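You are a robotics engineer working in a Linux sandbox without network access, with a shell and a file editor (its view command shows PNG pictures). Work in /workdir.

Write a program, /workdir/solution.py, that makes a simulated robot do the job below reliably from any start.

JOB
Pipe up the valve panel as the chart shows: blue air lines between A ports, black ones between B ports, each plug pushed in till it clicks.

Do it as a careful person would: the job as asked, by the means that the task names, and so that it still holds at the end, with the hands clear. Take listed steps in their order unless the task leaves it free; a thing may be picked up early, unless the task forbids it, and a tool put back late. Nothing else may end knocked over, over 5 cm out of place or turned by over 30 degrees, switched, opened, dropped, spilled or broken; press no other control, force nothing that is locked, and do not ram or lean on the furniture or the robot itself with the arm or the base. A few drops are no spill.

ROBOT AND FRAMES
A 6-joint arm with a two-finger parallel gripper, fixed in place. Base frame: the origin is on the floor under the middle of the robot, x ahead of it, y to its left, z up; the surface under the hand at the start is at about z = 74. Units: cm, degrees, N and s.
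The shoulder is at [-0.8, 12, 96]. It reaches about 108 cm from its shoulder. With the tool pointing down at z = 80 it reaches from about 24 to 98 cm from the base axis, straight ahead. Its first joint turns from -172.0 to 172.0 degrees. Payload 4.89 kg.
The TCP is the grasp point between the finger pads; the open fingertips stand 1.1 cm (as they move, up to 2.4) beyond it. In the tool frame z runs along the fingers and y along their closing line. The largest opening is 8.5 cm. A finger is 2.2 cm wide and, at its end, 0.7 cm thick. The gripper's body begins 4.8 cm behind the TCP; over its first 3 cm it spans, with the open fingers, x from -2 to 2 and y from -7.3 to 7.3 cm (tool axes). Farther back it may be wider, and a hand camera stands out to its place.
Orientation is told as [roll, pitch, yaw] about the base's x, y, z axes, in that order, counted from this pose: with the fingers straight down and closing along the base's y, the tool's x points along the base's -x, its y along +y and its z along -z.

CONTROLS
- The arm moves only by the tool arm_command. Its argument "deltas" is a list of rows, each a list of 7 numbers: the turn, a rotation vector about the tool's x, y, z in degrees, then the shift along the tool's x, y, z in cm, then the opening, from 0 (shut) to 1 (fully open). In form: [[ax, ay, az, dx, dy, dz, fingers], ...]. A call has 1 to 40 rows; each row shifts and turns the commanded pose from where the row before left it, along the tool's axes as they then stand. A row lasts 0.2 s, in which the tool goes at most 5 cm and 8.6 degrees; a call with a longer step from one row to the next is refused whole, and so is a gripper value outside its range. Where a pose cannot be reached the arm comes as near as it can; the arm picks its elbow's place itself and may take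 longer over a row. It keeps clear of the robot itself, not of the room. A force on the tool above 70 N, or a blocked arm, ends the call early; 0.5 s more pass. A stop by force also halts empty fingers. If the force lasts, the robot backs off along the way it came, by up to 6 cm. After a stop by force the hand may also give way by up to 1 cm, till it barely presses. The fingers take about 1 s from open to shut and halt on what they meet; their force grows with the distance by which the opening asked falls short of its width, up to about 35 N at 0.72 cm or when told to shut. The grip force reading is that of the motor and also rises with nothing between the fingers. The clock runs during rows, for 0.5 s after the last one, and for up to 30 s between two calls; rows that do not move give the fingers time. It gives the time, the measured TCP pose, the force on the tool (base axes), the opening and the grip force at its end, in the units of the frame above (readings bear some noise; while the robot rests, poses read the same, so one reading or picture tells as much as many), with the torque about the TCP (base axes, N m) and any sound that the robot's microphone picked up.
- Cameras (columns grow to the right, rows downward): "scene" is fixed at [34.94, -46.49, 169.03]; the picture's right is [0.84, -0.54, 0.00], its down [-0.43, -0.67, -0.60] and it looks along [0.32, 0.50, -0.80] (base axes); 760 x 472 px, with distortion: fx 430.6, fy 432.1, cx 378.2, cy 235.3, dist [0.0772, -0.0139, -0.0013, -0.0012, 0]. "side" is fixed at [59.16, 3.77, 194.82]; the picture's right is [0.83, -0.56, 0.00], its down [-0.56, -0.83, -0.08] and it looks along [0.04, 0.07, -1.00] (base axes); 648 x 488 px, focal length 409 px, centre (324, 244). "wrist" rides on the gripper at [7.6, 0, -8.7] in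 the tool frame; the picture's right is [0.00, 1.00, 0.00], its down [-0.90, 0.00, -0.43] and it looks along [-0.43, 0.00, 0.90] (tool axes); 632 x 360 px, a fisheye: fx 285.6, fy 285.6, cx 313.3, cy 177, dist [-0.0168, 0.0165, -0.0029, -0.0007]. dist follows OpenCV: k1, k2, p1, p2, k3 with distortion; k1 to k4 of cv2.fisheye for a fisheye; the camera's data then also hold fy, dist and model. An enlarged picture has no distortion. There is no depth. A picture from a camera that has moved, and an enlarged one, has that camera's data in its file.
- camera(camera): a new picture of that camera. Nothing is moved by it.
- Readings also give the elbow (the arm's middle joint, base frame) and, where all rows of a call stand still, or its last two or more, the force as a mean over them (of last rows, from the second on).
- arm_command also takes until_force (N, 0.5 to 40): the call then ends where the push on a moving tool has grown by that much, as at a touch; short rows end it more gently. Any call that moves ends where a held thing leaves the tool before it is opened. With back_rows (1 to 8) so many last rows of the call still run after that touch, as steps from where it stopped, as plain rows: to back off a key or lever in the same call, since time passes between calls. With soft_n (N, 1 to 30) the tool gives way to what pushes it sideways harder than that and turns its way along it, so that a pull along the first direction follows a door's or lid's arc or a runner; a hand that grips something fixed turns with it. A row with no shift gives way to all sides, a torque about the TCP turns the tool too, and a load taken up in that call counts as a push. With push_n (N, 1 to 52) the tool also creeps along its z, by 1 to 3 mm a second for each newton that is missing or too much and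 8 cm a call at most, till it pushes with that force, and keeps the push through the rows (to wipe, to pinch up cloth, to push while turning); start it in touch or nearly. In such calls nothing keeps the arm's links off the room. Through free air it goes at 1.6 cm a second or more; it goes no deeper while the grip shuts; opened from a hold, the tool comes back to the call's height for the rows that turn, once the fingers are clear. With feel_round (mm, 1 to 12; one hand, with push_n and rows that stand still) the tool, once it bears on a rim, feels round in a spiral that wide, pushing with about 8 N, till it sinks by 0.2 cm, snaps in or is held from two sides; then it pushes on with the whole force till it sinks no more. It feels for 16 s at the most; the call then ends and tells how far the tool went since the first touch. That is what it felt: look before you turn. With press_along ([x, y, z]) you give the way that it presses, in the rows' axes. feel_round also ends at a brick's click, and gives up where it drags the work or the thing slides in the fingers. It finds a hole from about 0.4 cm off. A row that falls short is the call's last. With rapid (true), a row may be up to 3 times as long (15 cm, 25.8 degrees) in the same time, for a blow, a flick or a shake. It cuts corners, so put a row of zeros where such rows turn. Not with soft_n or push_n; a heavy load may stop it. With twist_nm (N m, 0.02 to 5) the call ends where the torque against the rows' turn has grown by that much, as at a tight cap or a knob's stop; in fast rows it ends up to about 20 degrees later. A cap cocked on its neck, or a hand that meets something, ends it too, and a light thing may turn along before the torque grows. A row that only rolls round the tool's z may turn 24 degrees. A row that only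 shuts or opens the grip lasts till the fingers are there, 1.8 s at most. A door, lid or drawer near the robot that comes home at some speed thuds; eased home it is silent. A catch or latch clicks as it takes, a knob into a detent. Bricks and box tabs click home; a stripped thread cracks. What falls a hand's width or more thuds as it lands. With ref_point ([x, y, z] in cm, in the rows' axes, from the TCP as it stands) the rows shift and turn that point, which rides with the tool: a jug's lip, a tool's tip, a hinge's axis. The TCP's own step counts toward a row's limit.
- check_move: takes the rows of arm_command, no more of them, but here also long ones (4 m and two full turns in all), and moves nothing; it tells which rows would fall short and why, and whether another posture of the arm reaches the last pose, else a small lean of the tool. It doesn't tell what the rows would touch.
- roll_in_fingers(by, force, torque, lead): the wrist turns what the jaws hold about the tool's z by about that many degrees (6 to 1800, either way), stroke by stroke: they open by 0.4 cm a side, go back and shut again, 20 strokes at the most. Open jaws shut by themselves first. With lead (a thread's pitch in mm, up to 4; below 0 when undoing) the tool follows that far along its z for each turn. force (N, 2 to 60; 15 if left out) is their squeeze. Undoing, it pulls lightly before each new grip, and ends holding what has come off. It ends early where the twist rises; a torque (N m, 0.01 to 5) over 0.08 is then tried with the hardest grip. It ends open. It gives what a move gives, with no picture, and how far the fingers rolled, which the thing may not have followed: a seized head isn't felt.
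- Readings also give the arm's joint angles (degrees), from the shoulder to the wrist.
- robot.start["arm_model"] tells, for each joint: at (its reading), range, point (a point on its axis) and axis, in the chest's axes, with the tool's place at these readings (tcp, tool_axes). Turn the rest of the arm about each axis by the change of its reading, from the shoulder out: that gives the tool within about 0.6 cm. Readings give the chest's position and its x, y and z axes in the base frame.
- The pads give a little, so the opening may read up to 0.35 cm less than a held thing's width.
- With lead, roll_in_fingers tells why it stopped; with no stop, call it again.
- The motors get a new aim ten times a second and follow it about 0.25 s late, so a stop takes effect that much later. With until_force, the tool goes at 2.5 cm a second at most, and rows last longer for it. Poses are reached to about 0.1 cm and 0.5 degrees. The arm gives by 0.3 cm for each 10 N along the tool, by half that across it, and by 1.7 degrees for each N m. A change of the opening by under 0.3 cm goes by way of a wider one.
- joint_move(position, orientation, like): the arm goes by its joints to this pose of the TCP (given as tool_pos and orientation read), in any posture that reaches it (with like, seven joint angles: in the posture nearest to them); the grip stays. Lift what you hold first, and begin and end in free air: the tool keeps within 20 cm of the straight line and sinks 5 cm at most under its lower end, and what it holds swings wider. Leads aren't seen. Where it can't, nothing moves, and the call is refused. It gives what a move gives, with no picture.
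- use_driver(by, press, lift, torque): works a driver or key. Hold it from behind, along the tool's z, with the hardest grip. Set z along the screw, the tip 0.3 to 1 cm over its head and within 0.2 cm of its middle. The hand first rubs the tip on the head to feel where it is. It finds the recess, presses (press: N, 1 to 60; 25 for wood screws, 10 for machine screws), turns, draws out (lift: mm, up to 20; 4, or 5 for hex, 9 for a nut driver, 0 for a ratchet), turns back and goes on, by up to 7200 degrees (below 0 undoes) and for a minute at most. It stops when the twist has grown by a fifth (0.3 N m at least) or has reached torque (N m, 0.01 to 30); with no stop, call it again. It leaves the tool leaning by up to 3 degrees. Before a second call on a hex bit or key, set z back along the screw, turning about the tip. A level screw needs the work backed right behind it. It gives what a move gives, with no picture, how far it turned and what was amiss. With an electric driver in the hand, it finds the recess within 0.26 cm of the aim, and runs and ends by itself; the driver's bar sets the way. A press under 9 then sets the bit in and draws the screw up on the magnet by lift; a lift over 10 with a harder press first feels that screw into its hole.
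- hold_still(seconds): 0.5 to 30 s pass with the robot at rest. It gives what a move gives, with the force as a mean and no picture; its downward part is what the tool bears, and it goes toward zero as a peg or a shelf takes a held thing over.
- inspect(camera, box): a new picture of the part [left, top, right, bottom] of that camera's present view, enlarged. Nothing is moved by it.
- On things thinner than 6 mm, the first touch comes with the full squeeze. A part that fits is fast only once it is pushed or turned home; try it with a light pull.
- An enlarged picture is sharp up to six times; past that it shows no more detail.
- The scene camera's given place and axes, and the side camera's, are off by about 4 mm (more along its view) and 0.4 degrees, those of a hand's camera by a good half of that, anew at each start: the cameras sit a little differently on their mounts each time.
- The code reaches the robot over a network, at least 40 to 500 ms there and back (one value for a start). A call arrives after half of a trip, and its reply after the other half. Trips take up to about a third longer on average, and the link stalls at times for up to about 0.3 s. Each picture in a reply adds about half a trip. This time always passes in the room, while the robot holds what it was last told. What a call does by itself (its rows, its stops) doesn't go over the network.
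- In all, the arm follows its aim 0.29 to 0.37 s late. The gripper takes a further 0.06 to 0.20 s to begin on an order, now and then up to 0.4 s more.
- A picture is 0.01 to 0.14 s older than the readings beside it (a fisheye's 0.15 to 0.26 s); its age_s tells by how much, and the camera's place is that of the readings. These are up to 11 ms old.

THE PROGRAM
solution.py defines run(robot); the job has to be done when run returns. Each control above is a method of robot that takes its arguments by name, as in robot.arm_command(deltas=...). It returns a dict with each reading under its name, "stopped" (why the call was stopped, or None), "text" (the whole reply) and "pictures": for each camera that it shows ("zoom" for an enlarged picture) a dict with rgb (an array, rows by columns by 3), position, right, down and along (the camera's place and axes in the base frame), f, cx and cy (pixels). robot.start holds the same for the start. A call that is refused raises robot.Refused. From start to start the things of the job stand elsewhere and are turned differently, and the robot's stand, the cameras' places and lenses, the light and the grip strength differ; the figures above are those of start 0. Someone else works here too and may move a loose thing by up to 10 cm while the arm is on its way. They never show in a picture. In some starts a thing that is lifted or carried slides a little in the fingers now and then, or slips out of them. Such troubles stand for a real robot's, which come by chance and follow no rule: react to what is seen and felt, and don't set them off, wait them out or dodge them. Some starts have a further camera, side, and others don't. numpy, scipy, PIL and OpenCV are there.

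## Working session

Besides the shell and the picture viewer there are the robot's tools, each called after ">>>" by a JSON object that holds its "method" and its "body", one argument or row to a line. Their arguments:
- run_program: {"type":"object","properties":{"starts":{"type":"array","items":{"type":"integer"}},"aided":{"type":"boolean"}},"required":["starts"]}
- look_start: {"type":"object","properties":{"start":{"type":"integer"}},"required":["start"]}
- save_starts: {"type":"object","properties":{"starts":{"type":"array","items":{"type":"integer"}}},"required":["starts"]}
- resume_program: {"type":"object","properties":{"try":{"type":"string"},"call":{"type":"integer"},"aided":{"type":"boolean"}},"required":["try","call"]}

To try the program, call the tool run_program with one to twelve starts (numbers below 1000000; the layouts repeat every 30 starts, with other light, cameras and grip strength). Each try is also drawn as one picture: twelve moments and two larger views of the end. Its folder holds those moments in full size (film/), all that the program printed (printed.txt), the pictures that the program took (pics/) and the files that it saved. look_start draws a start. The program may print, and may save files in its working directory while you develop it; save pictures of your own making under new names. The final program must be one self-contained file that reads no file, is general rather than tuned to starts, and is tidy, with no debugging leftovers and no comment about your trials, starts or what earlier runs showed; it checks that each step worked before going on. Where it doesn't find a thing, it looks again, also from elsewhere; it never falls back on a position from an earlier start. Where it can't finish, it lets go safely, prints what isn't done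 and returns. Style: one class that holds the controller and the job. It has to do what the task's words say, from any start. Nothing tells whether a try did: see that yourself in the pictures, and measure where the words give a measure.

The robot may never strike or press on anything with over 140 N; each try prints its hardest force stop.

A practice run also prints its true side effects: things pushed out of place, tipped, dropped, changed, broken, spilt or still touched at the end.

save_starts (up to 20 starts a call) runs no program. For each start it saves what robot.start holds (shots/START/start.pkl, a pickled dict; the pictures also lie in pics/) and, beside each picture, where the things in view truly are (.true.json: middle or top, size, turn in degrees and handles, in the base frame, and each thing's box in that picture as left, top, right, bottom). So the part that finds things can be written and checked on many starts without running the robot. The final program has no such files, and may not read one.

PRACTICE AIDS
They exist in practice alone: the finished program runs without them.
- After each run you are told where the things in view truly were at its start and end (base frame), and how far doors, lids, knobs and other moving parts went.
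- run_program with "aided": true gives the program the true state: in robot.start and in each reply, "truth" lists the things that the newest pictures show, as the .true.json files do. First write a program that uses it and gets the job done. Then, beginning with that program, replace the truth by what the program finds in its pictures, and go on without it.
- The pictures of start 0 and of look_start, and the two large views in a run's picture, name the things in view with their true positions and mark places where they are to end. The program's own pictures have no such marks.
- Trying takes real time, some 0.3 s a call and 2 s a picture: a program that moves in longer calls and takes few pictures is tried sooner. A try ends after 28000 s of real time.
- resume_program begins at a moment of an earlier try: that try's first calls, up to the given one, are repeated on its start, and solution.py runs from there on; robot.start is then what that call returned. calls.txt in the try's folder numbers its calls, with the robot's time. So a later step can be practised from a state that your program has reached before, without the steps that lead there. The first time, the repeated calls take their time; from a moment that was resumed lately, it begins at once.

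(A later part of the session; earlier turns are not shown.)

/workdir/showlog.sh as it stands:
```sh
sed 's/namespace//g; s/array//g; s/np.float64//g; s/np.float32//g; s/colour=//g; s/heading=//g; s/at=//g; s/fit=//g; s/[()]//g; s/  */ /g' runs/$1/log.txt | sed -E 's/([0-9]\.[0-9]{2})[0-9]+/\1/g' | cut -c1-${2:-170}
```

>>> {"method": "run_program", "body": {
  "starts": [93,123,90,91,94,95,97,99,101,107,108,109]
}}

```text
start 93: the program ran to its end; ended at 910 s after 377 calls; force stops 0; side effects: none; picture: runs/022_start93/film.png
truly, at the start (base frame, cm): blue air line middle [62.2, 53.7, 74.2]; blue air plug middle [77.0, 56.1, 74.6], turned -86.0 degrees; blue air plug middle [70.7, 52.1, 74.6], turned -86.0 degrees; black air line middle [81.3, 37.0, 74.2]; black air plug middle [95.4, 32.0, 74.6], turned -115.0 degrees; black air plug middle [88.0, 31.7, 74.6], turned -115.0 degrees; blue air line middle [65.1, 39.9, 74.3]; blue air plug middle [80.3, 37.5, 74.6], turned -101.0 degrees; blue air plug middle [72.2, 36.3, 74.6], turned -100.0 degrees; black air line middle [70.2, -23.8, 74.3]; black air plug middle [85.1, -26.1, 74.6], turned -111.0 degrees; black air plug middle [77.7, -27.0, 74.6], turned -111.0 degrees; blue air line middle [72.7, -28.7, 74.2]; blue air plug middle [87.2, -32.4, 74.6], turned -110.0 degrees; blue air plug middle [79.9, -33.5, 74.6], turned -110.0 degrees; black air line middle [69.3, -36.6, 74.2]
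truly, at the end (base frame, cm): blue air line middle [56.6, 6.3, 75.4]; blue air plug middle [66.5, 19.5, 77.6], turned -90.0 degrees; blue air plug middle [66.5, -5.0, 77.6], turned -90.0 degrees; black air line middle [56.7, 4.0, 76.1]; black air plug middle [66.5, -8.8, 77.6], turned 90.0 degrees; black air plug middle [66.5, 15.7, 77.6], turned -90.0 degrees; blue air line middle [55.7, 17.5, 75.5]; blue air plug middle [66.5, 27.9, 77.6], turned -90.0 degrees; blue air plug middle [66.5, 10.4, 77.6], turned -90.0 degrees; black air line middle [56.1, 12.7, 76.0]; black air plug middle [66.5, 24.1, 77.6], turned -90.0 degrees; black air plug middle [66.5, 6.6, 77.6], turned -90.0 degrees; blue air line middle [55.5, -5.6, 76.3]; blue air plug middle [66.5, -14.1, 77.6], turned 90.0 degrees; blue air plug middle [66.5, 2.7, 77.6], turned -90.0 degrees; black air line middle [56.0, -8.3, 76.6]
Setback: a line was caught, or slipped, as it was lifted.
All six air lines are plugged in as the chart shows.

start 123: the program ran to its end; ended at 891 s after 378 calls; force stops 0; side effects: none; picture: runs/022_start123/film.png
truly, at the start (base frame, cm): blue air line middle [62.2, 53.7, 74.2]; blue air plug middle [77.0, 56.1, 74.6], turned -86.0 degrees; blue air plug middle [70.7, 52.1, 74.6], turned -86.0 degrees; black air line middle [81.3, 37.0, 74.2]; black air plug middle [95.4, 32.0, 74.6], turned -115.0 degrees; black air plug middle [88.0, 31.7, 74.6], turned -115.0 degrees; blue air line middle [65.1, 39.9, 74.3]; blue air plug middle [80.3, 37.5, 74.6], turned -101.0 degrees; blue air plug middle [72.2, 36.3, 74.6], turned -100.0 degrees; black air line middle [70.2, -23.8, 74.3]; black air plug middle [85.1, -26.1, 74.6], turned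 -111.0 degrees; black air plug middle [77.7, -27.0, 74.6], turned -111.0 degrees; blue air line middle [72.7, -28.7, 74.2]; blue air plug middle [87.2, -32.4, 74.6], turned -110.0 degrees; blue air plug middle [79.9, -33.5, 74.6], turned -110.0 degrees; black air line middle [69.3, -36.6, 74.2]
truly, at the end (base frame, cm): blue air line middle [56.6, 6.4, 75.4]; blue air plug middle [66.5, 19.5, 77.6], turned -90.0 degrees; blue air plug middle [66.5, -5.0, 77.6], turned -91.0 degrees; black air line middle [57.0, 4.0, 76.2]; black air plug middle [66.5, -8.8, 77.6], turned 92.0 degrees; black air plug middle [66.5, 15.7, 77.6], turned -90.0 degrees; blue air line middle [55.7, 17.5, 75.5]; blue air plug middle [66.5, 27.9, 77.6], turned -90.0 degrees; blue air plug middle [66.5, 10.4, 77.6], turned -90.0 degrees; black air line middle [56.1, 12.7, 75.9]; black air plug middle [66.5, 24.1, 77.6], turned -90.0 degrees; black air plug middle [66.5, 6.6, 77.6], turned -90.0 degrees; blue air line middle [55.5, -5.6, 76.2]; blue air plug middle [66.5, -14.1, 77.6], turned 90.0 degrees; blue air plug middle [66.5, 2.7, 77.6], turned -90.0 degrees; black air line middle [56.0, -8.3, 76.6]
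All six air lines are plugged in as the chart shows.

start 90: the program ran to its end; ended at 1067 s after 396 calls; force stops 0; side effects: none; picture: runs/022_start90/film.png
truly, at the start (base frame, cm): blue air line middle [56.8, 63.8, 74.2]; blue air plug middle [70.8, 58.5, 74.6], turned -116.0 degrees; blue air plug middle [63.4, 58.2, 74.6], turned -116.0 degrees; black air line middle [66.7, 47.2, 74.2]; black air plug middle [80.7, 52.5, 74.6], turned -75.0 degrees; black air plug middle [75.4, 47.4, 74.6], turned -75.0 degrees; blue air line middle [78.9, 42.5, 74.2]; blue air plug middle [93.7, 45.1, 74.6], turned -85.0 degrees; blue air plug middle [87.5, 41.1, 74.6], turned -85.0 degrees; black air line middle [71.5, -18.8, 74.2]; black air plug middle [85.9, -22.6, 74.6], turned -124.0 degrees; black air plug middle [78.5, -22.0, 74.6], turned -124.0 degrees; blue air line middle [69.5, -27.0, 74.2]; blue air plug middle [84.5, -27.3, 74.6], turned -97.0 degrees; blue air plug middle [77.6, -30.1, 74.6], turned -97.0 degrees; black air line middle [61.0, -34.2, 74.2]
truly, at the end (base frame, cm): blue air line middle [57.1, 13.1, 75.4]; blue air plug middle [66.5, 0.0, 77.6], turned -90.0 degrees; blue air plug middle [66.5, 24.5, 77.6], turned 90.0 degrees; black air line middle [56.6, 7.5, 75.5]; black air plug middle [66.5, 20.7, 77.6], turned -90.0 degrees; black air plug middle [66.5, -3.8, 77.6], turned -90.0 degrees; blue air line middle [60.7, 27.6, 76.5]; blue air plug middle [66.5, 32.9, 77.6], turned 90.0 degrees; blue air plug middle [66.5, 15.4, 77.6], turned 90.0 degrees; black air line middle [56.1, 22.5, 76.2]; black air plug middle [66.5, 11.6, 77.6], turned -90.0 degrees; black air plug middle [66.5, 29.1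, 77.6], turned 90.0 degrees; blue air line middle [55.5, -0.6, 76.3]; blue air plug middle [66.5, -9.1, 77.6], turned 90.0 degrees; blue air plug middle [66.5, 7.7, 77.6], turned -90.0 degrees; black air line middle [56.0, -3.3, 76.6]
Setback: a line was caught, or slipped, as it was lifted.
All six air lines are plugged in as the chart shows.

start 91: the program ran to its end; ended at 4360 s after 1781 calls; force stops 0; side effects: none; picture: runs/022_start91/film.png
truly, at the start (base frame, cm): blue air line middle [64.8, 47.2, 74.2]; blue air plug middle [79.5, 50.1, 74.6], turned -83.0 degrees; blue air plug middle [73.4, 45.9, 74.6], turned -83.0 degrees; black air line middle [51.0, 43.4, 74.2]; black air plug middle [65.8, 41.3, 74.6], turned -102.0 degrees; black air plug middle [58.6, 39.5, 74.6], turned -104.0 degrees; blue air line middle [61.3, 29.6, 74.2]; blue air plug middle [75.2, 35.3, 74.6], turned -73.0 degrees; blue air plug middle [70.0, 30.1, 74.6], turned -73.0 degrees; black air line middle [76.0, -18.5, 77.9]; black air plug middle [87.8, -20.4, 74.6], turned -88.0 degrees; black air plug middle [81.4, -24.2, 74.6], turned -88.0 degrees; blue air line middle [61.2, -35.8, 74.2]; blue air plug middle [76.2, -37.0, 74.6], turned -100.0 degrees; blue air plug middle [69.2, -39.3, 74.6], turned -100.0 degrees; black air line middle [66.0, -41.2, 74.2]
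truly, at the end (base frame, cm): blue air line middle [51.5, 1.4, 75.6]; blue air plug middle [61.5, 14.5, 77.6], turned -90.0 degrees; blue air plug middle [61.5, -10.0, 77.6], turned -90.0 degrees; black air line middle [52.1, -2.7, 77.3]; black air plug middle [61.3, 10.7, 77.6], turned -89.0 degrees; black air plug middle [61.4, -13.8, 77.6], turned -91.0 degrees; blue air line middle [50.8, 16.2, 77.5]; blue air plug middle [61.5, 5.4, 77.6], turned -90.0 degrees; blue air plug middle [61.5, 22.9, 77.6], turned 90.0 degrees; black air line middle [71.7, -19.2, 78.8]; black air plug middle [79.7, -14.5, 74.8], turned -60.0 degrees; black air plug middle [80.3, -22.5, 74.7], turned -36.0 degrees; blue air line middle [51.2, -10.3, 77.4]; blue air plug middle [61.4, -19.1, 77.6], turned 90.0 degrees; blue air plug middle [61.5, -2.3, 77.6], turned -90.0 degrees; black air line middle [50.9, -14.2, 77.1]
Setback: a line was caught, or slipped, as it was lifted.
Setback: a line was caught, or slipped, as it was lifted.
Setback: a line was caught, or slipped, as it was lifted.
Setback: a plug that stands out was not caught cleanly.
Setback: a plug that stands out was not caught cleanly.
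Setback: something lay in the fingers' way to a hose.
Setback: something lay in the fingers' way to a hose.
Setback: something lay in the fingers' way to a hose.
Setback: something lay in the fingers' way to a hose.
Setback: something lay in the fingers' way to a hose.
Setback: something lay in the fingers' way to a hose.
Setback: something lay in the fingers' way to a hose.
Setback: a hose was not caught cleanly.
Setback: a line was caught, or slipped, as it was lifted.
Setback: a hose was not caught cleanly.
Setback: a hose was not caught cleanly.
Setback: a line was caught, or slipped, as it was lifted.
Setback: something lay in the fingers' way to a hose.
Setback: a line was caught, or slipped, as it was lifted.
Setback: a line was caught, or slipped, as it was lifted.
Setback: a line was caught, or slipped, as it was lifted.
Not done: the line between the B ports of blocks 1 and 3 from the left.

start 94: the program ran to its end; ended at 953 s after 380 calls; force stops 0; side effects: none; picture: runs/022_start94/film.png
truly, at the start (base frame, cm): blue air line middle [60.0, 42.6, 74.5]; blue air plug middle [71.8, 51.3, 74.6], turned -63.0 degrees; blue air plug middle [68.8, 45.0, 74.7], turned -64.0 degrees; black air line middle [64.8, 41.8, 74.3]; black air plug middle [79.6, 40.1, 74.6], turned -106.0 degrees; black air plug middle [72.7, 38.5, 74.6], turned -98.0 degrees; blue air line middle [50.9, 37.0, 74.2]; blue air plug middle [65.0, 32.0, 74.6], turned -115.0 degrees; blue air plug middle [57.7, 31.6, 74.6], turned -115.0 degrees; black air line middle [50.5, -29.0, 74.2]; black air plug middle [65.5, -29.0, 74.6], turned -95.0 degrees; black air plug middle [58.7, -31.8, 74.6], turned -95.0 degrees; blue air line middle [58.4,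 -35.3, 74.3]; blue air plug middle [73.4, -37.0, 74.6], turned -101.0 degrees; blue air plug middle [66.0, -39.2, 74.6], turned -104.0 degrees; black air line middle [54.6, -39.6, 74.3]
truly, at the end (base frame, cm): blue air line middle [45.8, 15.8, 75.7]; blue air plug middle [56.5, 5.4, 77.6], turned -90.0 degrees; blue air plug middle [56.5, 22.9, 77.6], turned 90.0 degrees; black air line middle [46.8, -1.1, 76.0]; black air plug middle [56.5, -13.8, 77.6], turned 90.0 degrees; black air plug middle [56.5, 10.7, 77.6], turned -90.0 degrees; blue air line middle [46.7, 1.3, 75.3]; blue air plug middle [56.5, 14.5, 77.6], turned -90.0 degrees; blue air plug middle [56.5, -10.0, 77.6], turned -90.0 degrees; black air line middle [45.8, 8.2, 76.0]; black air plug middle [56.5, 19.1, 77.6], turned -90.0 degrees; black air plug middle [56.5, 1.6, 77.6], turned -90.0 degrees; blue air line middle [45.5, -11.9, 75.6]; blue air plug middle [56.5, -2.3, 77.6], turned -90.0 degrees; blue air plug middle [56.5, -19.1, 77.6], turned -90.0 degrees; black air line middle [46.1, -14.1, 76.7]
Setback: something lay in the fingers' way to a hose.
All six air lines are plugged in as the chart shows.

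start 95: the program ran to its end; ended at 973 s after 376 calls; force stops 0; side effects: none; picture: runs/022_start95/film.png
truly, at the start (base frame, cm): blue air line middle [49.7, 42.2, 74.2]; blue air plug middle [61.4, 51.6, 74.6], turned -56.0 degrees; blue air plug middle [57.9, 45.1, 74.6], turned -57.0 degrees; black air line middle [56.1, 34.9, 74.2]; black air plug middle [68.1, 43.7, 74.6], turned -59.0 degrees; black air plug middle [64.3, 37.4, 74.6], turned -59.0 degrees; blue air line middle [68.4, 28.4, 74.7]; blue air plug middle [82.4, 29.4, 74.6], turned -78.0 degrees; blue air plug middle [76.7, 24.7, 74.6], turned -78.0 degrees; black air line middle [46.2, -32.3, 74.2]; black air plug middle [60.9, -29.6, 74.6], turned -85.0 degrees; black air plug middle [54.7, -33.7, 74.6], turned -85.0 degrees; blue air line middle [64.7, -37.0, 74.2]; blue air plug middle [78.3, -30.8, 74.6], turned -71.0 degrees; blue air plug middle [73.3, -36.2, 74.6], turned -71.0 degrees; black air line middle [53.7, -55.1, 74.2]
truly, at the end (base frame, cm): blue air line middle [46.5, 1.9, 75.8]; blue air plug middle [56.5, 14.5, 77.6], turned -90.0 degrees; blue air plug middle [56.5, -10.0, 77.6], turned -90.0 degrees; black air line middle [46.6, -2.5, 75.6]; black air plug middle [56.5, 10.7, 77.6], turned -90.0 degrees; black air plug middle [56.5, -13.8, 77.6], turned -90.0 degrees; blue air line middle [46.4, 11.9, 76.1]; blue air plug middle [56.5, 22.9, 77.6], turned 91.0 degrees; blue air plug middle [56.5, 5.4, 77.6], turned 89.0 degrees; black air line middle [46.0, -13.3, 76.6]; black air plug middle [56.5, -22.9, 77.6], turned 90.0 degrees; black air plug middle [56.5, -6.1, 77.6], turned -90.0 degrees; blue air line middle [45.5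, -10.6, 76.3]; blue air plug middle [56.5, -19.1, 77.6], turned 90.0 degrees; blue air plug middle [56.5, -2.3, 77.6], turned -90.0 degrees; black air line middle [45.5, 10.7, 76.2]
All six air lines are plugged in as the chart shows.

start 97: the program ran to its end; ended at 998 s after 377 calls; force stops 0; side effects: none; picture: runs/022_start97/film.png
truly, at the start (base frame, cm): blue air line middle [13.6, 63.5, 74.3]; blue air plug middle [14.8, 78.4, 74.6], turned -10.0 degrees; blue air plug middle [17.3, 71.3, 74.7], turned -11.0 degrees; black air line middle [20.6, 68.7, 74.2]; black air plug middle [30.0, 80.4, 74.6], turned -44.0 degrees; black air plug middle [28.0, 73.3, 74.6], turned -45.0 degrees; blue air line middle [26.3, 69.3, 74.4]; blue air plug middle [39.5, 76.6, 74.6], turned -73.0 degrees; blue air plug middle [34.3, 71.3, 74.6], turned -73.0 degrees; black air line middle [57.2, 9.0, 74.2]; black air plug middle [69.1, 18.0, 74.6], turned -59.0 degrees; black air plug middle [65.4, 11.6, 74.6], turned -59.0 degrees; blue air line middle [75.1, 23.4, 74.2]; blue air plug middle [80.0, 37.7, 74.6], turned -27.0 degrees; blue air plug middle [80.1, 30.3, 74.6], turned -27.0 degrees; black air line middle [82.3, 6.1, 74.2]
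truly, at the end (base frame, cm): blue air line middle [34.4, 32.1, 75.4]; blue air plug middle [50.6, 29.3, 77.6], turned -45.0 degrees; blue air plug middle [33.2, 46.6, 77.6], turned 135.0 degrees; black air line middle [37.4, 28.7, 75.9]; black air plug middle [53.2, 26.7, 77.6], turned 135.0 degrees; black air plug middle [35.9, 44.0, 77.6], turned -45.0 degrees; blue air line middle [26.3, 38.5, 76.2]; blue air plug middle [39.7, 40.2, 77.6], turned -45.0 degrees; blue air plug middle [27.3, 52.6, 77.6], turned 135.0 degrees; black air line middle [45.6, 19.6, 76.6]; black air plug middle [59.7, 20.2, 77.6], turned 135.0 degrees; black air plug middle [47.8, 32.1, 77.6], turned -45.0 degrees; blue air line middle [43.2, 21.2, 76.4]; blue air plug middle [57.0, 22.9, 77.6], turned 135.0 degrees; blue air plug middle [45.1, 34.8, 77.6], turned -45.0 degrees; black air line middle [30.0, 34.7, 76.0]
All six air lines are plugged in as the chart shows.

start 99: the program ran to its end; ended at 1242 s after 418 calls; force stops 0; side effects: none; picture: runs/022_start99/film.png
truly, at the start (base frame, cm): blue air line middle [52.8, 57.5, 74.3]; blue air plug middle [67.7, 59.3, 74.7], turned -89.0 degrees; blue air plug middle [61.3, 55.6, 74.6], turned -88.0 degrees; black air line middle [70.7, 57.1, 74.2]; black air plug middle [84.7, 51.6, 74.6], turned -117.0 degrees; black air plug middle [77.3, 51.5, 74.6], turned -117.0 degrees; blue air line middle [74.5, 39.4, 74.2]; blue air plug middle [89.4, 39.5, 74.6], turned -92.0 degrees; blue air plug middle [82.8, 36.2, 74.6], turned -92.0 degrees; black air line middle [66.7, -18.6, 74.2]; black air plug middle [81.7, -19.0, 74.6], turned -103.0 degrees; black air plug middle [74.6, -20.9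, 74.6], turned -103.0 degrees; blue air line middle [52.3, -25.3, 74.2]; blue air plug middle [67.0, -27.9, 74.6], turned -105.0 degrees; blue air plug middle [59.8, -29.6, 74.6], turned -105.0 degrees; black air line middle [59.9, -30.4, 74.3]
truly, at the end (base frame, cm): blue air line middle [51.7, 11.2, 75.3]; blue air plug middle [61.5, 24.5, 77.6], turned -90.0 degrees; blue air plug middle [61.5, 0.0, 77.6], turned -91.0 degrees; black air line middle [51.7, 7.4, 75.5]; black air plug middle [61.5, 20.7, 77.6], turned -90.0 degrees; black air plug middle [61.5, -3.8, 77.6], turned -90.0 degrees; blue air line middle [53.8, 26.5, 76.6]; blue air plug middle [61.5, 32.9, 77.6], turned 70.0 degrees; blue air plug middle [61.5, 15.4, 77.6], turned 90.0 degrees; black air line middle [50.9, 22.4, 76.3]; black air plug middle [61.5, 11.6, 77.6], turned 90.0 degrees; black air plug middle [61.5, 29.1, 77.6], turned 90.0 degrees; blue air line middle [50.9, -2.5, 75.6]; blue air plug middle [61.4, 7.7, 77.6], turned 90.0 degrees; blue air plug middle [61.5, -9.1, 77.6], turned -90.0 degrees; black air line middle [50.7, -6.2, 75.5]
All six air lines are plugged in as the chart shows.

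start 101: the program ran to its end; ended at 926 s after 363 calls; force stops 0; side effects: none; picture: runs/022_start101/film.png
truly, at the start (base frame, cm): blue air line middle [16.7, 72.8, 74.2]; blue air plug middle [25.1, 85.2, 74.6], turned -40.0 degrees; blue air plug middle [23.6, 77.9, 74.6], turned -40.0 degrees; black air line middle [28.1, 68.8, 74.3]; black air plug middle [41.5, 75.2, 74.6], turned -71.0 degrees; black air plug middle [36.7, 69.8, 74.6], turned -70.0 degrees; blue air line middle [20.9, 64.0, 74.4]; blue air plug middle [29.3, 77.0, 74.6], turned -39.0 degrees; blue air plug middle [26.8, 69.2, 74.8], turned -31.0 degrees; black air line middle [61.4, 8.6, 74.2]; black air plug middle [70.8, 20.2, 74.6], turned -45.0 degrees; black air plug middle [68.8, 13.1, 74.6], turned -45.0 degrees; blue air line middle [68.4, 5.1, 74.3]; blue air plug middle [76.2, 18.0, 74.6], turned -38.0 degrees; blue air plug middle [75.7, 10.2, 74.7], turned -40.0 degrees; black air line middle [77.1, 11.5, 74.2]
truly, at the end (base frame, cm): blue air line middle [35.6, 30.4, 75.3]; blue air plug middle [33.2, 46.7, 77.6], turned -45.0 degrees; blue air plug middle [50.5, 29.3, 77.6], turned -46.0 degrees; black air line middle [37.0, 29.0, 75.9]; black air plug middle [53.2, 26.6, 77.6], turned 135.0 degrees; black air plug middle [35.9, 44.0, 77.6], turned 135.0 degrees; blue air line middle [24.8, 40.0, 75.7]; blue air plug middle [39.7, 40.2, 77.6], turned -45.0 degrees; blue air plug middle [27.3, 52.6, 77.6], turned 135.0 degrees; black air line middle [45.7, 19.5, 76.6]; black air plug middle [59.7, 20.2, 77.6], turned 135.0 degrees; black air plug middle [47.8, 32.1, 77.6], turned -45.0 degrees; blue air line middle [43.9, 20.3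, 75.7]; blue air plug middle [45.1, 34.8, 77.6], turned -45.0 degrees; blue air plug middle [57.0, 22.9, 77.6], turned -45.0 degrees; black air line middle [29.6, 34.9, 75.7]
All six air lines are plugged in as the chart shows.

start 107: the program ran to its end; ended at 1063 s after 411 calls; force stops 0; side effects: none; picture: runs/022_start107/film.png
truly, at the start (base frame, cm): blue air line middle [54.6, 40.0, 74.2]; blue air plug middle [67.9, 46.8, 74.6], turned -68.0 degrees; blue air plug middle [63.2, 41.2, 74.6], turned -68.0 degrees; black air line middle [52.1, 32.6, 74.2]; black air plug middle [66.8, 35.5, 74.6], turned -84.0 degrees; black air plug middle [60.7, 31.4, 74.6], turned -84.0 degrees; blue air line middle [69.7, 24.8, 74.2]; blue air plug middle [83.9, 28.9, 74.6], turned -73.0 degrees; blue air plug middle [78.7, 23.7, 74.6], turned -73.0 degrees; black air line middle [56.9, -37.5, 74.2]; black air plug middle [71.6, -34.7, 74.6], turned -85.0 degrees; black air plug middle [65.5, -38.7, 74.6], turned -85.0 degrees; blue air line middle [70.7, -44.2, 74.2]; blue air plug middle [83.2, -35.9, 74.6], turned -62.0 degrees; blue air plug middle [79.1, -42.0, 74.6], turned -62.0 degrees; black air line middle [58.9, -58.9, 74.2]
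truly, at the end (base frame, cm): blue air line middle [47.0, -4.4, 75.5]; blue air plug middle [56.4, 9.5, 77.6], turned -90.0 degrees; blue air plug middle [56.5, -15.0, 77.6], turned -90.0 degrees; black air line middle [46.6, -7.3, 75.3]; black air plug middle [56.5, 5.7, 77.6], turned -90.0 degrees; black air plug middle [56.5, -18.8, 77.6], turned -90.0 degrees; blue air line middle [45.5, 8.2, 75.5]; blue air plug middle [56.4, 17.9, 77.6], turned -90.0 degrees; blue air plug middle [56.5, 0.4, 77.6], turned -90.0 degrees; black air line middle [46.3, -18.7, 76.6]; black air plug middle [56.5, -27.9, 77.6], turned 92.0 degrees; black air plug middle [56.5, -11.1, 77.6], turned -90.0 degrees; blue air line middle [45.5, -16.0, 75.6]; blue air plug middle [56.5, -7.3, 77.5], turned 90.0 degrees; blue air plug middle [56.5, -24.1, 77.6], turned -90.0 degrees; black air line middle [45.8, 7.1, 76.4]
Setback: a move ended early (stopped in row 1: the held thing left the tool; the commanded pose is now the measured one).
Setback: a move ended early (stopped in row 1: the held thing left the tool; the commanded pose is now the measured one).
All six air lines are plugged in as the chart shows.

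start 108: the program ran to its end; ended at 1030 s after 421 calls; force stops 0; side effects: none; picture: runs/022_start108/film.png
truly, at the start (base frame, cm): blue air line middle [55.8, 60.3, 74.2]; blue air plug middle [69.5, 66.3, 74.6], turned -72.0 degrees; blue air plug middle [64.5, 60.9, 74.6], turned -72.0 degrees; black air line middle [57.4, 51.8, 74.2]; black air plug middle [72.1, 54.9, 74.6], turned -84.0 degrees; black air plug middle [66.0, 50.7, 74.6], turned -84.0 degrees; blue air line middle [66.4, 45.9, 74.2]; blue air plug middle [81.3, 46.9, 74.6], turned -91.0 degrees; blue air plug middle [74.7, 43.6, 74.6], turned -91.0 degrees; black air line middle [51.8, -12.6, 74.2]; black air plug middle [65.7, -18.2, 74.6], turned -117.0 degrees; black air plug middle [58.3, -18.3, 74.6], turned -117.0 degrees; blue air line middle [48.5, -19.7, 74.2]; blue air plug middle [62.8, -24.1, 74.6], turned -112.0 degrees; blue air plug middle [55.5, -24.9, 74.6], turned -113.0 degrees; black air line middle [70.4, -27.9, 74.2]
truly, at the end (base frame, cm): blue air line middle [46.6, 16.4, 75.4]; blue air plug middle [56.5, 29.5, 77.6], turned -89.0 degrees; blue air plug middle [56.4, 5.0, 77.6], turned -90.0 degrees; black air line middle [46.6, 13.0, 75.5]; black air plug middle [56.5, 25.7, 77.6], turned -90.0 degrees; black air plug middle [56.5, 1.2, 77.6], turned -90.0 degrees; blue air line middle [45.9, 30.9, 75.8]; blue air plug middle [56.5, 20.4, 77.6], turned -90.0 degrees; blue air plug middle [56.5, 37.9, 77.6], turned 90.0 degrees; black air line middle [45.8, 1.2, 76.4]; black air plug middle [56.5, -7.9, 77.6], turned 90.0 degrees; black air plug middle [56.5, 8.9, 77.6], turned -90.0 degrees; blue air line middle [45.6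, 5.1, 76.3]; blue air plug middle [56.5, -4.1, 77.6], turned 90.0 degrees; blue air plug middle [56.5, 12.7, 77.6], turned -89.0 degrees; black air line middle [45.6, 23.8, 75.7]
Setback: a move ended early (stopped in row 1: the held thing left the tool; the commanded pose is now the measured one).
All six air lines are plugged in as the chart shows.

start 109: the program ran to its end; ended at 882 s after 354 calls; force stops 0; side effects: none; picture: runs/022_start109/film.png
truly, at the start (base frame, cm): blue air line middle [48.9, 43.3, 74.2]; blue air plug middle [63.4, 47.2, 74.6], turned -80.0 degrees; blue air plug middle [57.6, 42.6, 74.6], turned -80.0 degrees; black air line middle [59.6, 35.5, 74.4]; black air plug middle [74.4, 36.9, 74.6], turned -97.0 degrees; black air plug middle [67.9, 34.7, 74.7], turned -80.0 degrees; blue air line middle [60.3, 32.5, 74.4]; blue air plug middle [74.0, 26.3, 74.6], turned -120.0 degrees; blue air plug middle [66.5, 26.5, 74.6], turned -121.0 degrees; black air line middle [67.8, -34.4, 74.5]; black air plug middle [81.4, -29.9, 74.6], turned -68.0 degrees; black air plug middle [76.7, -35.6, 74.6], turned -68.0 degrees; blue air line middle [52.5, -38.0, 74.2]; blue air plug middle [67.2, -40.4, 74.6], turned -105.0 degrees; blue air plug middle [60.1, -42.1, 74.6], turned -105.0 degrees; black air line middle [62.8, -50.6, 74.2]
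truly, at the end (base frame, cm): blue air line middle [46.7, -3.6, 75.3]; blue air plug middle [56.5, 9.5, 77.6], turned -90.0 degrees; blue air plug middle [56.5, -15.0, 77.6], turned -90.0 degrees; black air line middle [46.8, -5.8, 75.8]; black air plug middle [56.5, -18.8, 77.6], turned -90.0 degrees; black air plug middle [56.5, 5.7, 77.6], turned 90.0 degrees; blue air line middle [45.6, 7.6, 75.6]; blue air plug middle [56.5, 17.9, 77.6], turned -90.0 degrees; blue air plug middle [56.5, 0.4, 77.6], turned -90.0 degrees; black air line middle [45.4, 4.7, 75.9]; black air plug middle [56.5, 14.1, 77.6], turned -90.0 degrees; black air plug middle [56.5, -3.4, 77.6], turned -90.0 degrees; blue air line middle [45.7, -14.9, 76.4]; blue air plug middle [56.5, -24.1, 77.6], turned 90.0 degrees; blue air plug middle [56.5, -7.3, 77.6], turned -90.0 degrees; black air line middle [45.7, -18.7, 76.5]
All six air lines are plugged in as the chart shows.
```

```bash
cd /workdir; ls; wc -l src/*; sh showlog.sh 022_start91 200 | grep -v -E 'clutter|trace|options|port ' | head -150
```

```text
__pycache__
ba.py
brief.sh
build.sh
calls.py
cam.py
collect.py
ends.py
lib.py
montage.py
old
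pics
pics.py
plans.py
pm.py
replay.py
runs
shots
showlog.sh
solution.py
src
start0
stat1.py
stat2.py
stat3.py
t1.py
t10.py
t11.py
t12.py
t13.py
t14.py
t15.py
t16.py
t17.py
t18.py
t19.py
t2.py
t20.py
t21.py
t22.py
t23.py
t24.py
t25.py
t26.py
t27.py
t28.py
t3.py
t4.py
t5.py
t6.py
t7.py
t8.py
t9.py
tmp
  551 src/a_head.py
   75 src/b_map.py
  125 src/c_find.py
  475 src/d_job.py
   21 src/dev_probe.py
   19 src/dev_rec.py
   17 src/dev_resume.py
   23 src/dev_run.py
   21 src/dev_survey.py
 1327 total
[3 0] match 0 -15 12.0 [62.15, -0.11], -0.05
[15 0] first fit 30 0.00 [62.42 0.06 -0.09] 0.02 [-0.14 -0.02 -0.21 0.06 -0.32 0.09]
[22 42] bench 0.07
[22 42] calib 30 0.00 [62.43 0.06 -0.01] 0.01 [-0.14 0.04 -0.24 0.06 -0.31 0.09]
[24 0] chart [2 0 3 5 4 1] [0.98 0.99 0.99 0.99 0.99 0.99] [0.91 0.06 0.95 0.31 0.94 0.32] 7.99
[32 0] line 3, 9 9 [-6.81, 1, 9, [-18. , 12.2], -4.81, -1, 3, [-18. , -15.3]]
[34 0] pick 1, [-3.83, 39.47], -15.0, 0.97, hose=[], shape=0, 2, dtype=float64 [ -4.51 39.65 76.54 -15. -0. ]
[39 0] pin 1.62 2.44 0.81
[40 90] shut 1.4 [-4.48 39.67 76.48] [-0.04 0.08 0.04]
[40 90] top [ -4.58 39.69 137.9 0. -20. ]
[44 130] laid [-18. 12.2] [-12.7 12.2 115.9 0. 0. ] 1.4
[46 0] pin 1.62 2.44 0.81
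[46 0] hold -0.64 0.02
[50 140] pre 9 [ -1.77 -13.8 79.44 0. 0. ] [ -3.52 -13.75 79.47] 1.4
[51 144] push True [ -1.67 -13.86 79.5 ] [-0.7 0.1 -0.8] True
[52 146] pull [ -1.69 -13.86 79.48] [ 5.88 -3.17 -1.97]
[59 0] mate 9 [[-17.83, 10.52], 79.0, 0.96]
[59 0] costs 0.18 0.87
[61 0] pick 1, [-17.79, 10.54], 79.0, 0.98, hose=[], shape=0, 2, dtype=float64 [-17.92 9.86 76.54 79. -0. ]
[67 0] pin 1.66 2.5 0.83
[68 178] shut 1.4 [-17.95 9.87 76.5 ] [ 0.05 0.15 -0.06]
[71 0] pin 1.7 2.52 0.82
[71 0] hold -0.63 0.10
[73 188] pre 3 [-1.78 10.64 79.5 0. 0. ] [-3.46 10.68 79.49] 1.4
[74 193] push True [-1.68 10.63 79.49] [-0.1 0.3 -0.7] True
[75 195] pull [-1.72 10.64 79.45] [ 7.4 -1.27 -2.71]
[86 0] line 2, 8 8 [-6.81, 1, 8, [-18., 16.], -4.03, -1, 2, [-20. , -13.5]]
[88 0] pick 0, [10.85, 45.86], 6.0, 1.0, hose=[], shape=0, 2, dtype=float64 [10.16 45.79 76.54 6. -0. ]
[95 0] pin 1.68 2.5 0.82
[96 244] shut 1.37 [10.15 45.77 76.51] [-0.03 0. 0.16]
[96 244] top [ 9.93 45.71 137.9 0. -40. ]
[100 286] laid [-18. 16.] [-12.7 16. 115.9 0. 0. ] 1.37
[102 0] pin 1.7 2.52 0.82
[102 0] hold -0.63 0.10
[104 292] pre 8 [ -1.79 -10.07 79.51 0. 0. ] [ -3.53 -10.01 79.57] 1.37
[105 297] push True [ -1.76 -10.09 79.55] [-3. 2.8 -0.2] True
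[106 299] pull [ -1.78 -10.06 79.52] [ 5.98 2.29 -2.03]
[113 0] mate 8 [[-16.14, 15.84], 76.0, 0.98]
[113 0] costs 0.06 0.98
[115 0] pick 0, [-16.16, 15.9 ], 76.0, 0.99, hose=[], shape=0, 2, dtype=float64 [-16.33 15.22 76.54 76. -0. ]
[118 0] pin 1.62 2.5 0.87
[119 327] shut 1.41 [-16.15 15.27 76.46] [-0.3 0. 1.4]
[122 0] pin 1.58 2.4 0.81
[122 0] hold -0.64 -0.02
[124 337] pre 2 [-1.71 14.43 79.43 0. 0. ] [-3.41 14.46 79.47] 1.41
[125 342] push True [-1.6 14.45 79.44] [-2.7 -2.1 0.5] True
[126 344] pull [-1.62 14.46 79.42] [ 4.37 -2.78 -2.15]
[137 0] line 0, 4 4 [-6.81, 1, 4, [-18. , 31.4], -1.62, -1, 0, [-22. , -3.1]]
[139 0] pick 0, [12.73, 35.33], 17.0, 0.99, hose=[], shape=0, 2, dtype=float64 [12.06 35.12 76.54 17. -0. ]
[145 0] pin 1.48 2.30 0.82
[146 389] shut 1.39 [12.08 35.09 76.54] [ 0.04 -0.21 0.16]
[146 389] top [ 11.85 35.14 137.9 0. -40. ]
[150 429] laid [-18. 31.4] [-12.7 31.4 115.9 0. 0. ] 1.39
[152 0] pin 1.58 2.4 0.81
[152 0] hold -0.64 -0.02
[153 435] pre 4 [-1.77 5.33 79.54 0. 0. ] [-3.44 5.33 79.57] 1.39
[154 440] push True [-1.61 5.35 79.52] [-3.1 -0.9 -1.1] True
[155 442] pull [-1.66 5.35 79.49] [ 7.63 -3.48 -1.12]
[162 0] mate 4 [[-16.49, 28.61], 60.0, 0.98]
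[162 0] costs 0.07 1.21
[164 0] pick 0, [-16.45, 28.74], 59.0, 1.0, hose=[], shape=0, 2, dtype=float64 [-16.81 28.14 76.54 59. -0. ]
[168 0] pin 1.74 2.56 0.82
[169 471] shut 1.38 [-16.84 28.07 76.47] [0.27 0.09 0.24]
[172 0] pin 1.48 2.30 0.82
[172 0] hold -0.63 -0.11
[176 484] pre 0 [-1.86 22.84 79.45 0. 0. ] [-3.64 22.82 79.46] 1.38
[177 488] push True [-1.61 22.82 79.45] [-0.8 -0.4 -0.8] True
[178 490] pull [-1.63 22.81 79.44] [ 6.67 1.18 -3.34]
[195 0] line 7, 11 7 [-2.81, 1, 11, [-20. , 5.1], -6.81, -1, 7, [-18. , -32.1]]
[197 0] pick 1, [ 11.21, -44.11], -15.0, 0.89, hose=[], shape=0, 2, dtype=float64 [ 10.53 -43.93 76.54 -15. -0. ]
[202 0] pin 1.68 2.5 0.82
[203 556] shut 1.4 [ 10.52 -43.91 76.45] [-0.2 0.01 0.43]
[203 556] top [ 10.5 -43.98 137.9 0. -40. ]
[207 596] laid [-18. -32.1] [-12.7 -32.1 115.9 0. 0. ] 1.4
[209 0] pin 1.62 2.44 0.81
[209 0] hold -0.64 0.02
[213 606] pre 7 [-1.81 -6.17 79.42 0. 0. ] [-3.55 -6.18 79.48] 1.4
[214 611] push True [-1.71 -6.16 79.44] [-0.8 0.8 -0.1] True
[215 613] pull [-1.73 -6.16 79.43] [ 7.53 -0.81 -2.87]
[222 0] mate 7 [[-17.87, -30.55], -81.0, 0.93]
[222 0] costs 0.30 0.82
[224 0] pick 1, [-17.77, -30.72], -80.0, 0.98, hose=[], shape=0, 2, dtype=float64 [-17.89 -30.03 76.54 -80. -0. ]
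[229 0] pin 1.68 2.5 0.82
[230 644] shut 1.39 [-17.87 -30.03 76.51] [ 0.04 -0.09 0. ]
[233 0] pin 1.6 2.44 0.83
[233 0] hold -3.55e-15 0.02
[236 656] pre 11 [ -1.81 -22.96 79.47 0. 0. ] [ -3.48 -22.95 79.44] 1.39
[237 661] push True [ -1.66 -22.94 79.47] [-0.8 -1.3 -1.3] True
[238 663] pull [ -1.69 -22.94 79.45] [ 7.51 -1.92 -2.67]
[249 0] line 6, 10 6 [-3.98, 1, 10, [-20. , 6.9], -6.81, -1, 6, [-18. , -28.3]]
[251 0] pick 0, [ 6.63, -39.25], -10.0, 1.0, hose=[], shape=0, 2, dtype=float64 [ 5.94 -39.13 76.54 -10. -0. ]
[257 0] pin 1.72 2.54 0.82
[258 711] shut 1.39 [ 5.92 -39.13 76.47] [0.08 0.01 0.11]
[258 711] top [ 5.81 -39.26 137.9 0. -40. ]
[262 750] laid [-18. -28.3] [-12.7 -28.3 115.9 0. 0. ] 1.39
[264 0] pin 1.68 2.5 0.82
[264 0] hold -0.63 0.08
[266 757] pre 6 [-1.81 -2.36 79.45 0. 0. ] [-3.56 -2.36 79.41] 1.39
[267 762] push True [-1.78 -2.37 79.45] [-2.2 1.5 -0.6] True
[268 764] pull [-1.82 -2.38 79.41] [ 8.16 2.76 -2.43]
[275 0] mate 6 [[-18.89, -26.33], -88.0, 0.98]
[275 0] costs 0.07 0.92
[277 0] pick 0, [-18.82, -26.46], -88.0, 0.99, hose=[], shape=0, 2, dtype=float64 [-18.85 -25.77 76.54 -88. -0. ]
[283 0] pin 1.6 2.42 0.81
[284 797] shut 1.42 [-18.85 -25.82 76.51] [-0.01 -0.05 0.2 ]
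[287 0] pin 1.6 2.42 0.81
[287 0] hold -0.64 0.0
[288 806] pre 10 [ -1.74 -19.16 79.47 0. 0. ] [ -3.39 -19.21 79.44] 1.42
[289 811] push True [ -1.63 -19.16 79.46] [-1.3 -1.5 -0.1] True
[290 813] pull [ -1.66 -19.17 79.44] [ 5.71 1.44 -1.49]
[301 0] line 1, 5 5 [-4.81, 1, 5, [-18. , 29.6], -1.93, -1, 1, [-22. , -0.9]]
[303 0] pick 1, [ 18.92, -24.18], 1.0, 0.94, hose=[], shape=0, 2, dtype=float64 [ 18.22 -24.19 76.54 1. -0. ]
[309 0] pin 1.58 2.38 0.79
[310 864] shut 1.41 [ 18.22 -24.15 76.52] [0.09 0.07 0.01]
[310 864] aside
[310 864] top [ 0. -44. 137.9 0. -40. ]
[312 880] snag stopped in row 13: the force on the tool changed by as much as was asked; the commanded pose now lies on the row's line, as far along as the tool got [ 0.59 -43.42 89.9 ] [ 0.3 0.8 -1.1
[315 889] TROUBLE a line was caught, or slipped, as it was lifted
[358 994] pinch [ -9.8 -19.73 76.54 -47. 0. ] [ -9.87 -19.78 76.54] 0.29 [-0.05 -0.03 0.07] 21.1
[358 994] top [ -9.93 -19.69 128.6 0. 0. ]
[360 997] snag stopped in row 1: the force on the tool changed by as much as was asked; the commanded pose now lies on the row's line, as far along as the tool got [ -9.68 -19.74 81.55] [ 4.3 -2.4 -2.
[363 1004] TROUBLE a line was caught, or slipped, as it was lifted
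[406 1105] pinch [ -8.15 -20.96 76.54 -25. 0. ] [ -8.13 -20.99 76.53] 0.21 [-0.49 -0.14 -0.09] 20.1
[406 1105] top [ -8.14 -21. 126.6 0. 0. ]
[408 1109] snag stopped in row 1: the force on the tool changed by as much as was asked; the commanded pose now lies on the row's line, as far along as the tool got [ -7.82 -20.99 80.43] [ 7.5 -3.9 -8
[411 1115] TROUBLE a line was caught, or slipped, as it was lifted
[424 1140] TROUBLE a plug that stands out was not caught cleanly
[436 1164] TROUBLE a plug that stands out was not caught cleanly
[465 0] mate 7 [[ 17.79, -22.54], 53.0, 0.87]
[465 0] costs inf 0.69
[465 0] draw in cost=0.69, grasp=[-9.75, 6.07, 76.54, 52. , 0. ], along=32.0, 51.99 -16.0 -30.93 13.60 -80.0
[472 1243] pinch [-9.75 6.07 76.54 52. 0. ] [-9.63 6.02 76.55] 0.28 [-0.28 -0.16 0.16] 20.8
[499 0] mate 7 [[ 17.77, -22.52], 52.0, 0.87]
[499 0] costs inf 1.45
[499 0] draw in cost=1.45, grasp=[-10.58, 3.95, 76.54, 46. , 0. ], along=30.0, 45.99 -18.0 -25.20 16.9 -80.0
[505 1318] pinch [-10.58 3.95 76.54 46. 0. ] [-10.54 3.91 76.58] 0.28 [-0.11 0.03 0.02] 21.0
[532 0] mate 7 [[ 17.82, -22.48], 52.0, 0.86]
[532 0] costs inf 1.19
[532 0] draw in cost=1.19, grasp=[-8.54, 4.74, 76.54, 53. , 0. ], along=32.0, 53.00 -20.0 -20.93 14.89 -80.0
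[536 1389] TROUBLE something lay in the fingers' way to a hose
[565 0] mate 7 [[ 17.77, -22.51], 52.0, 0.87]
[565 0] costs inf 1.93
[565 0] draw in cost=1.93, grasp=[-11.04, 2.47, 76.54, 44. , 0. ], along=29.0, 43.99 -20.0 -20.33 17.9 -80.0
[571 1471] pinch [-11.04 2.47 76.54 44. 0. ] [-11.06 2.56 76.53] 0.29 [-0.21 -0.06 0. ] 21.3
[598 0] mate 7 [[ 17.82, -22.53], 53.0, 0.88]
[598 0] costs inf 1.48
[598 0] draw in cost=1.48, grasp=[-9.52, 2.67, 76.54, 48.99, 0. ], along=30.0, 48.99 -12.0 -29.20 16.13 -80.0
[603 1544] TROUBLE something lay in the fingers' way to a hose
[632 0] mate 7 [[ 17.76, -22.48], 52.0, 0.87]
[632 0] costs inf 3.53
```

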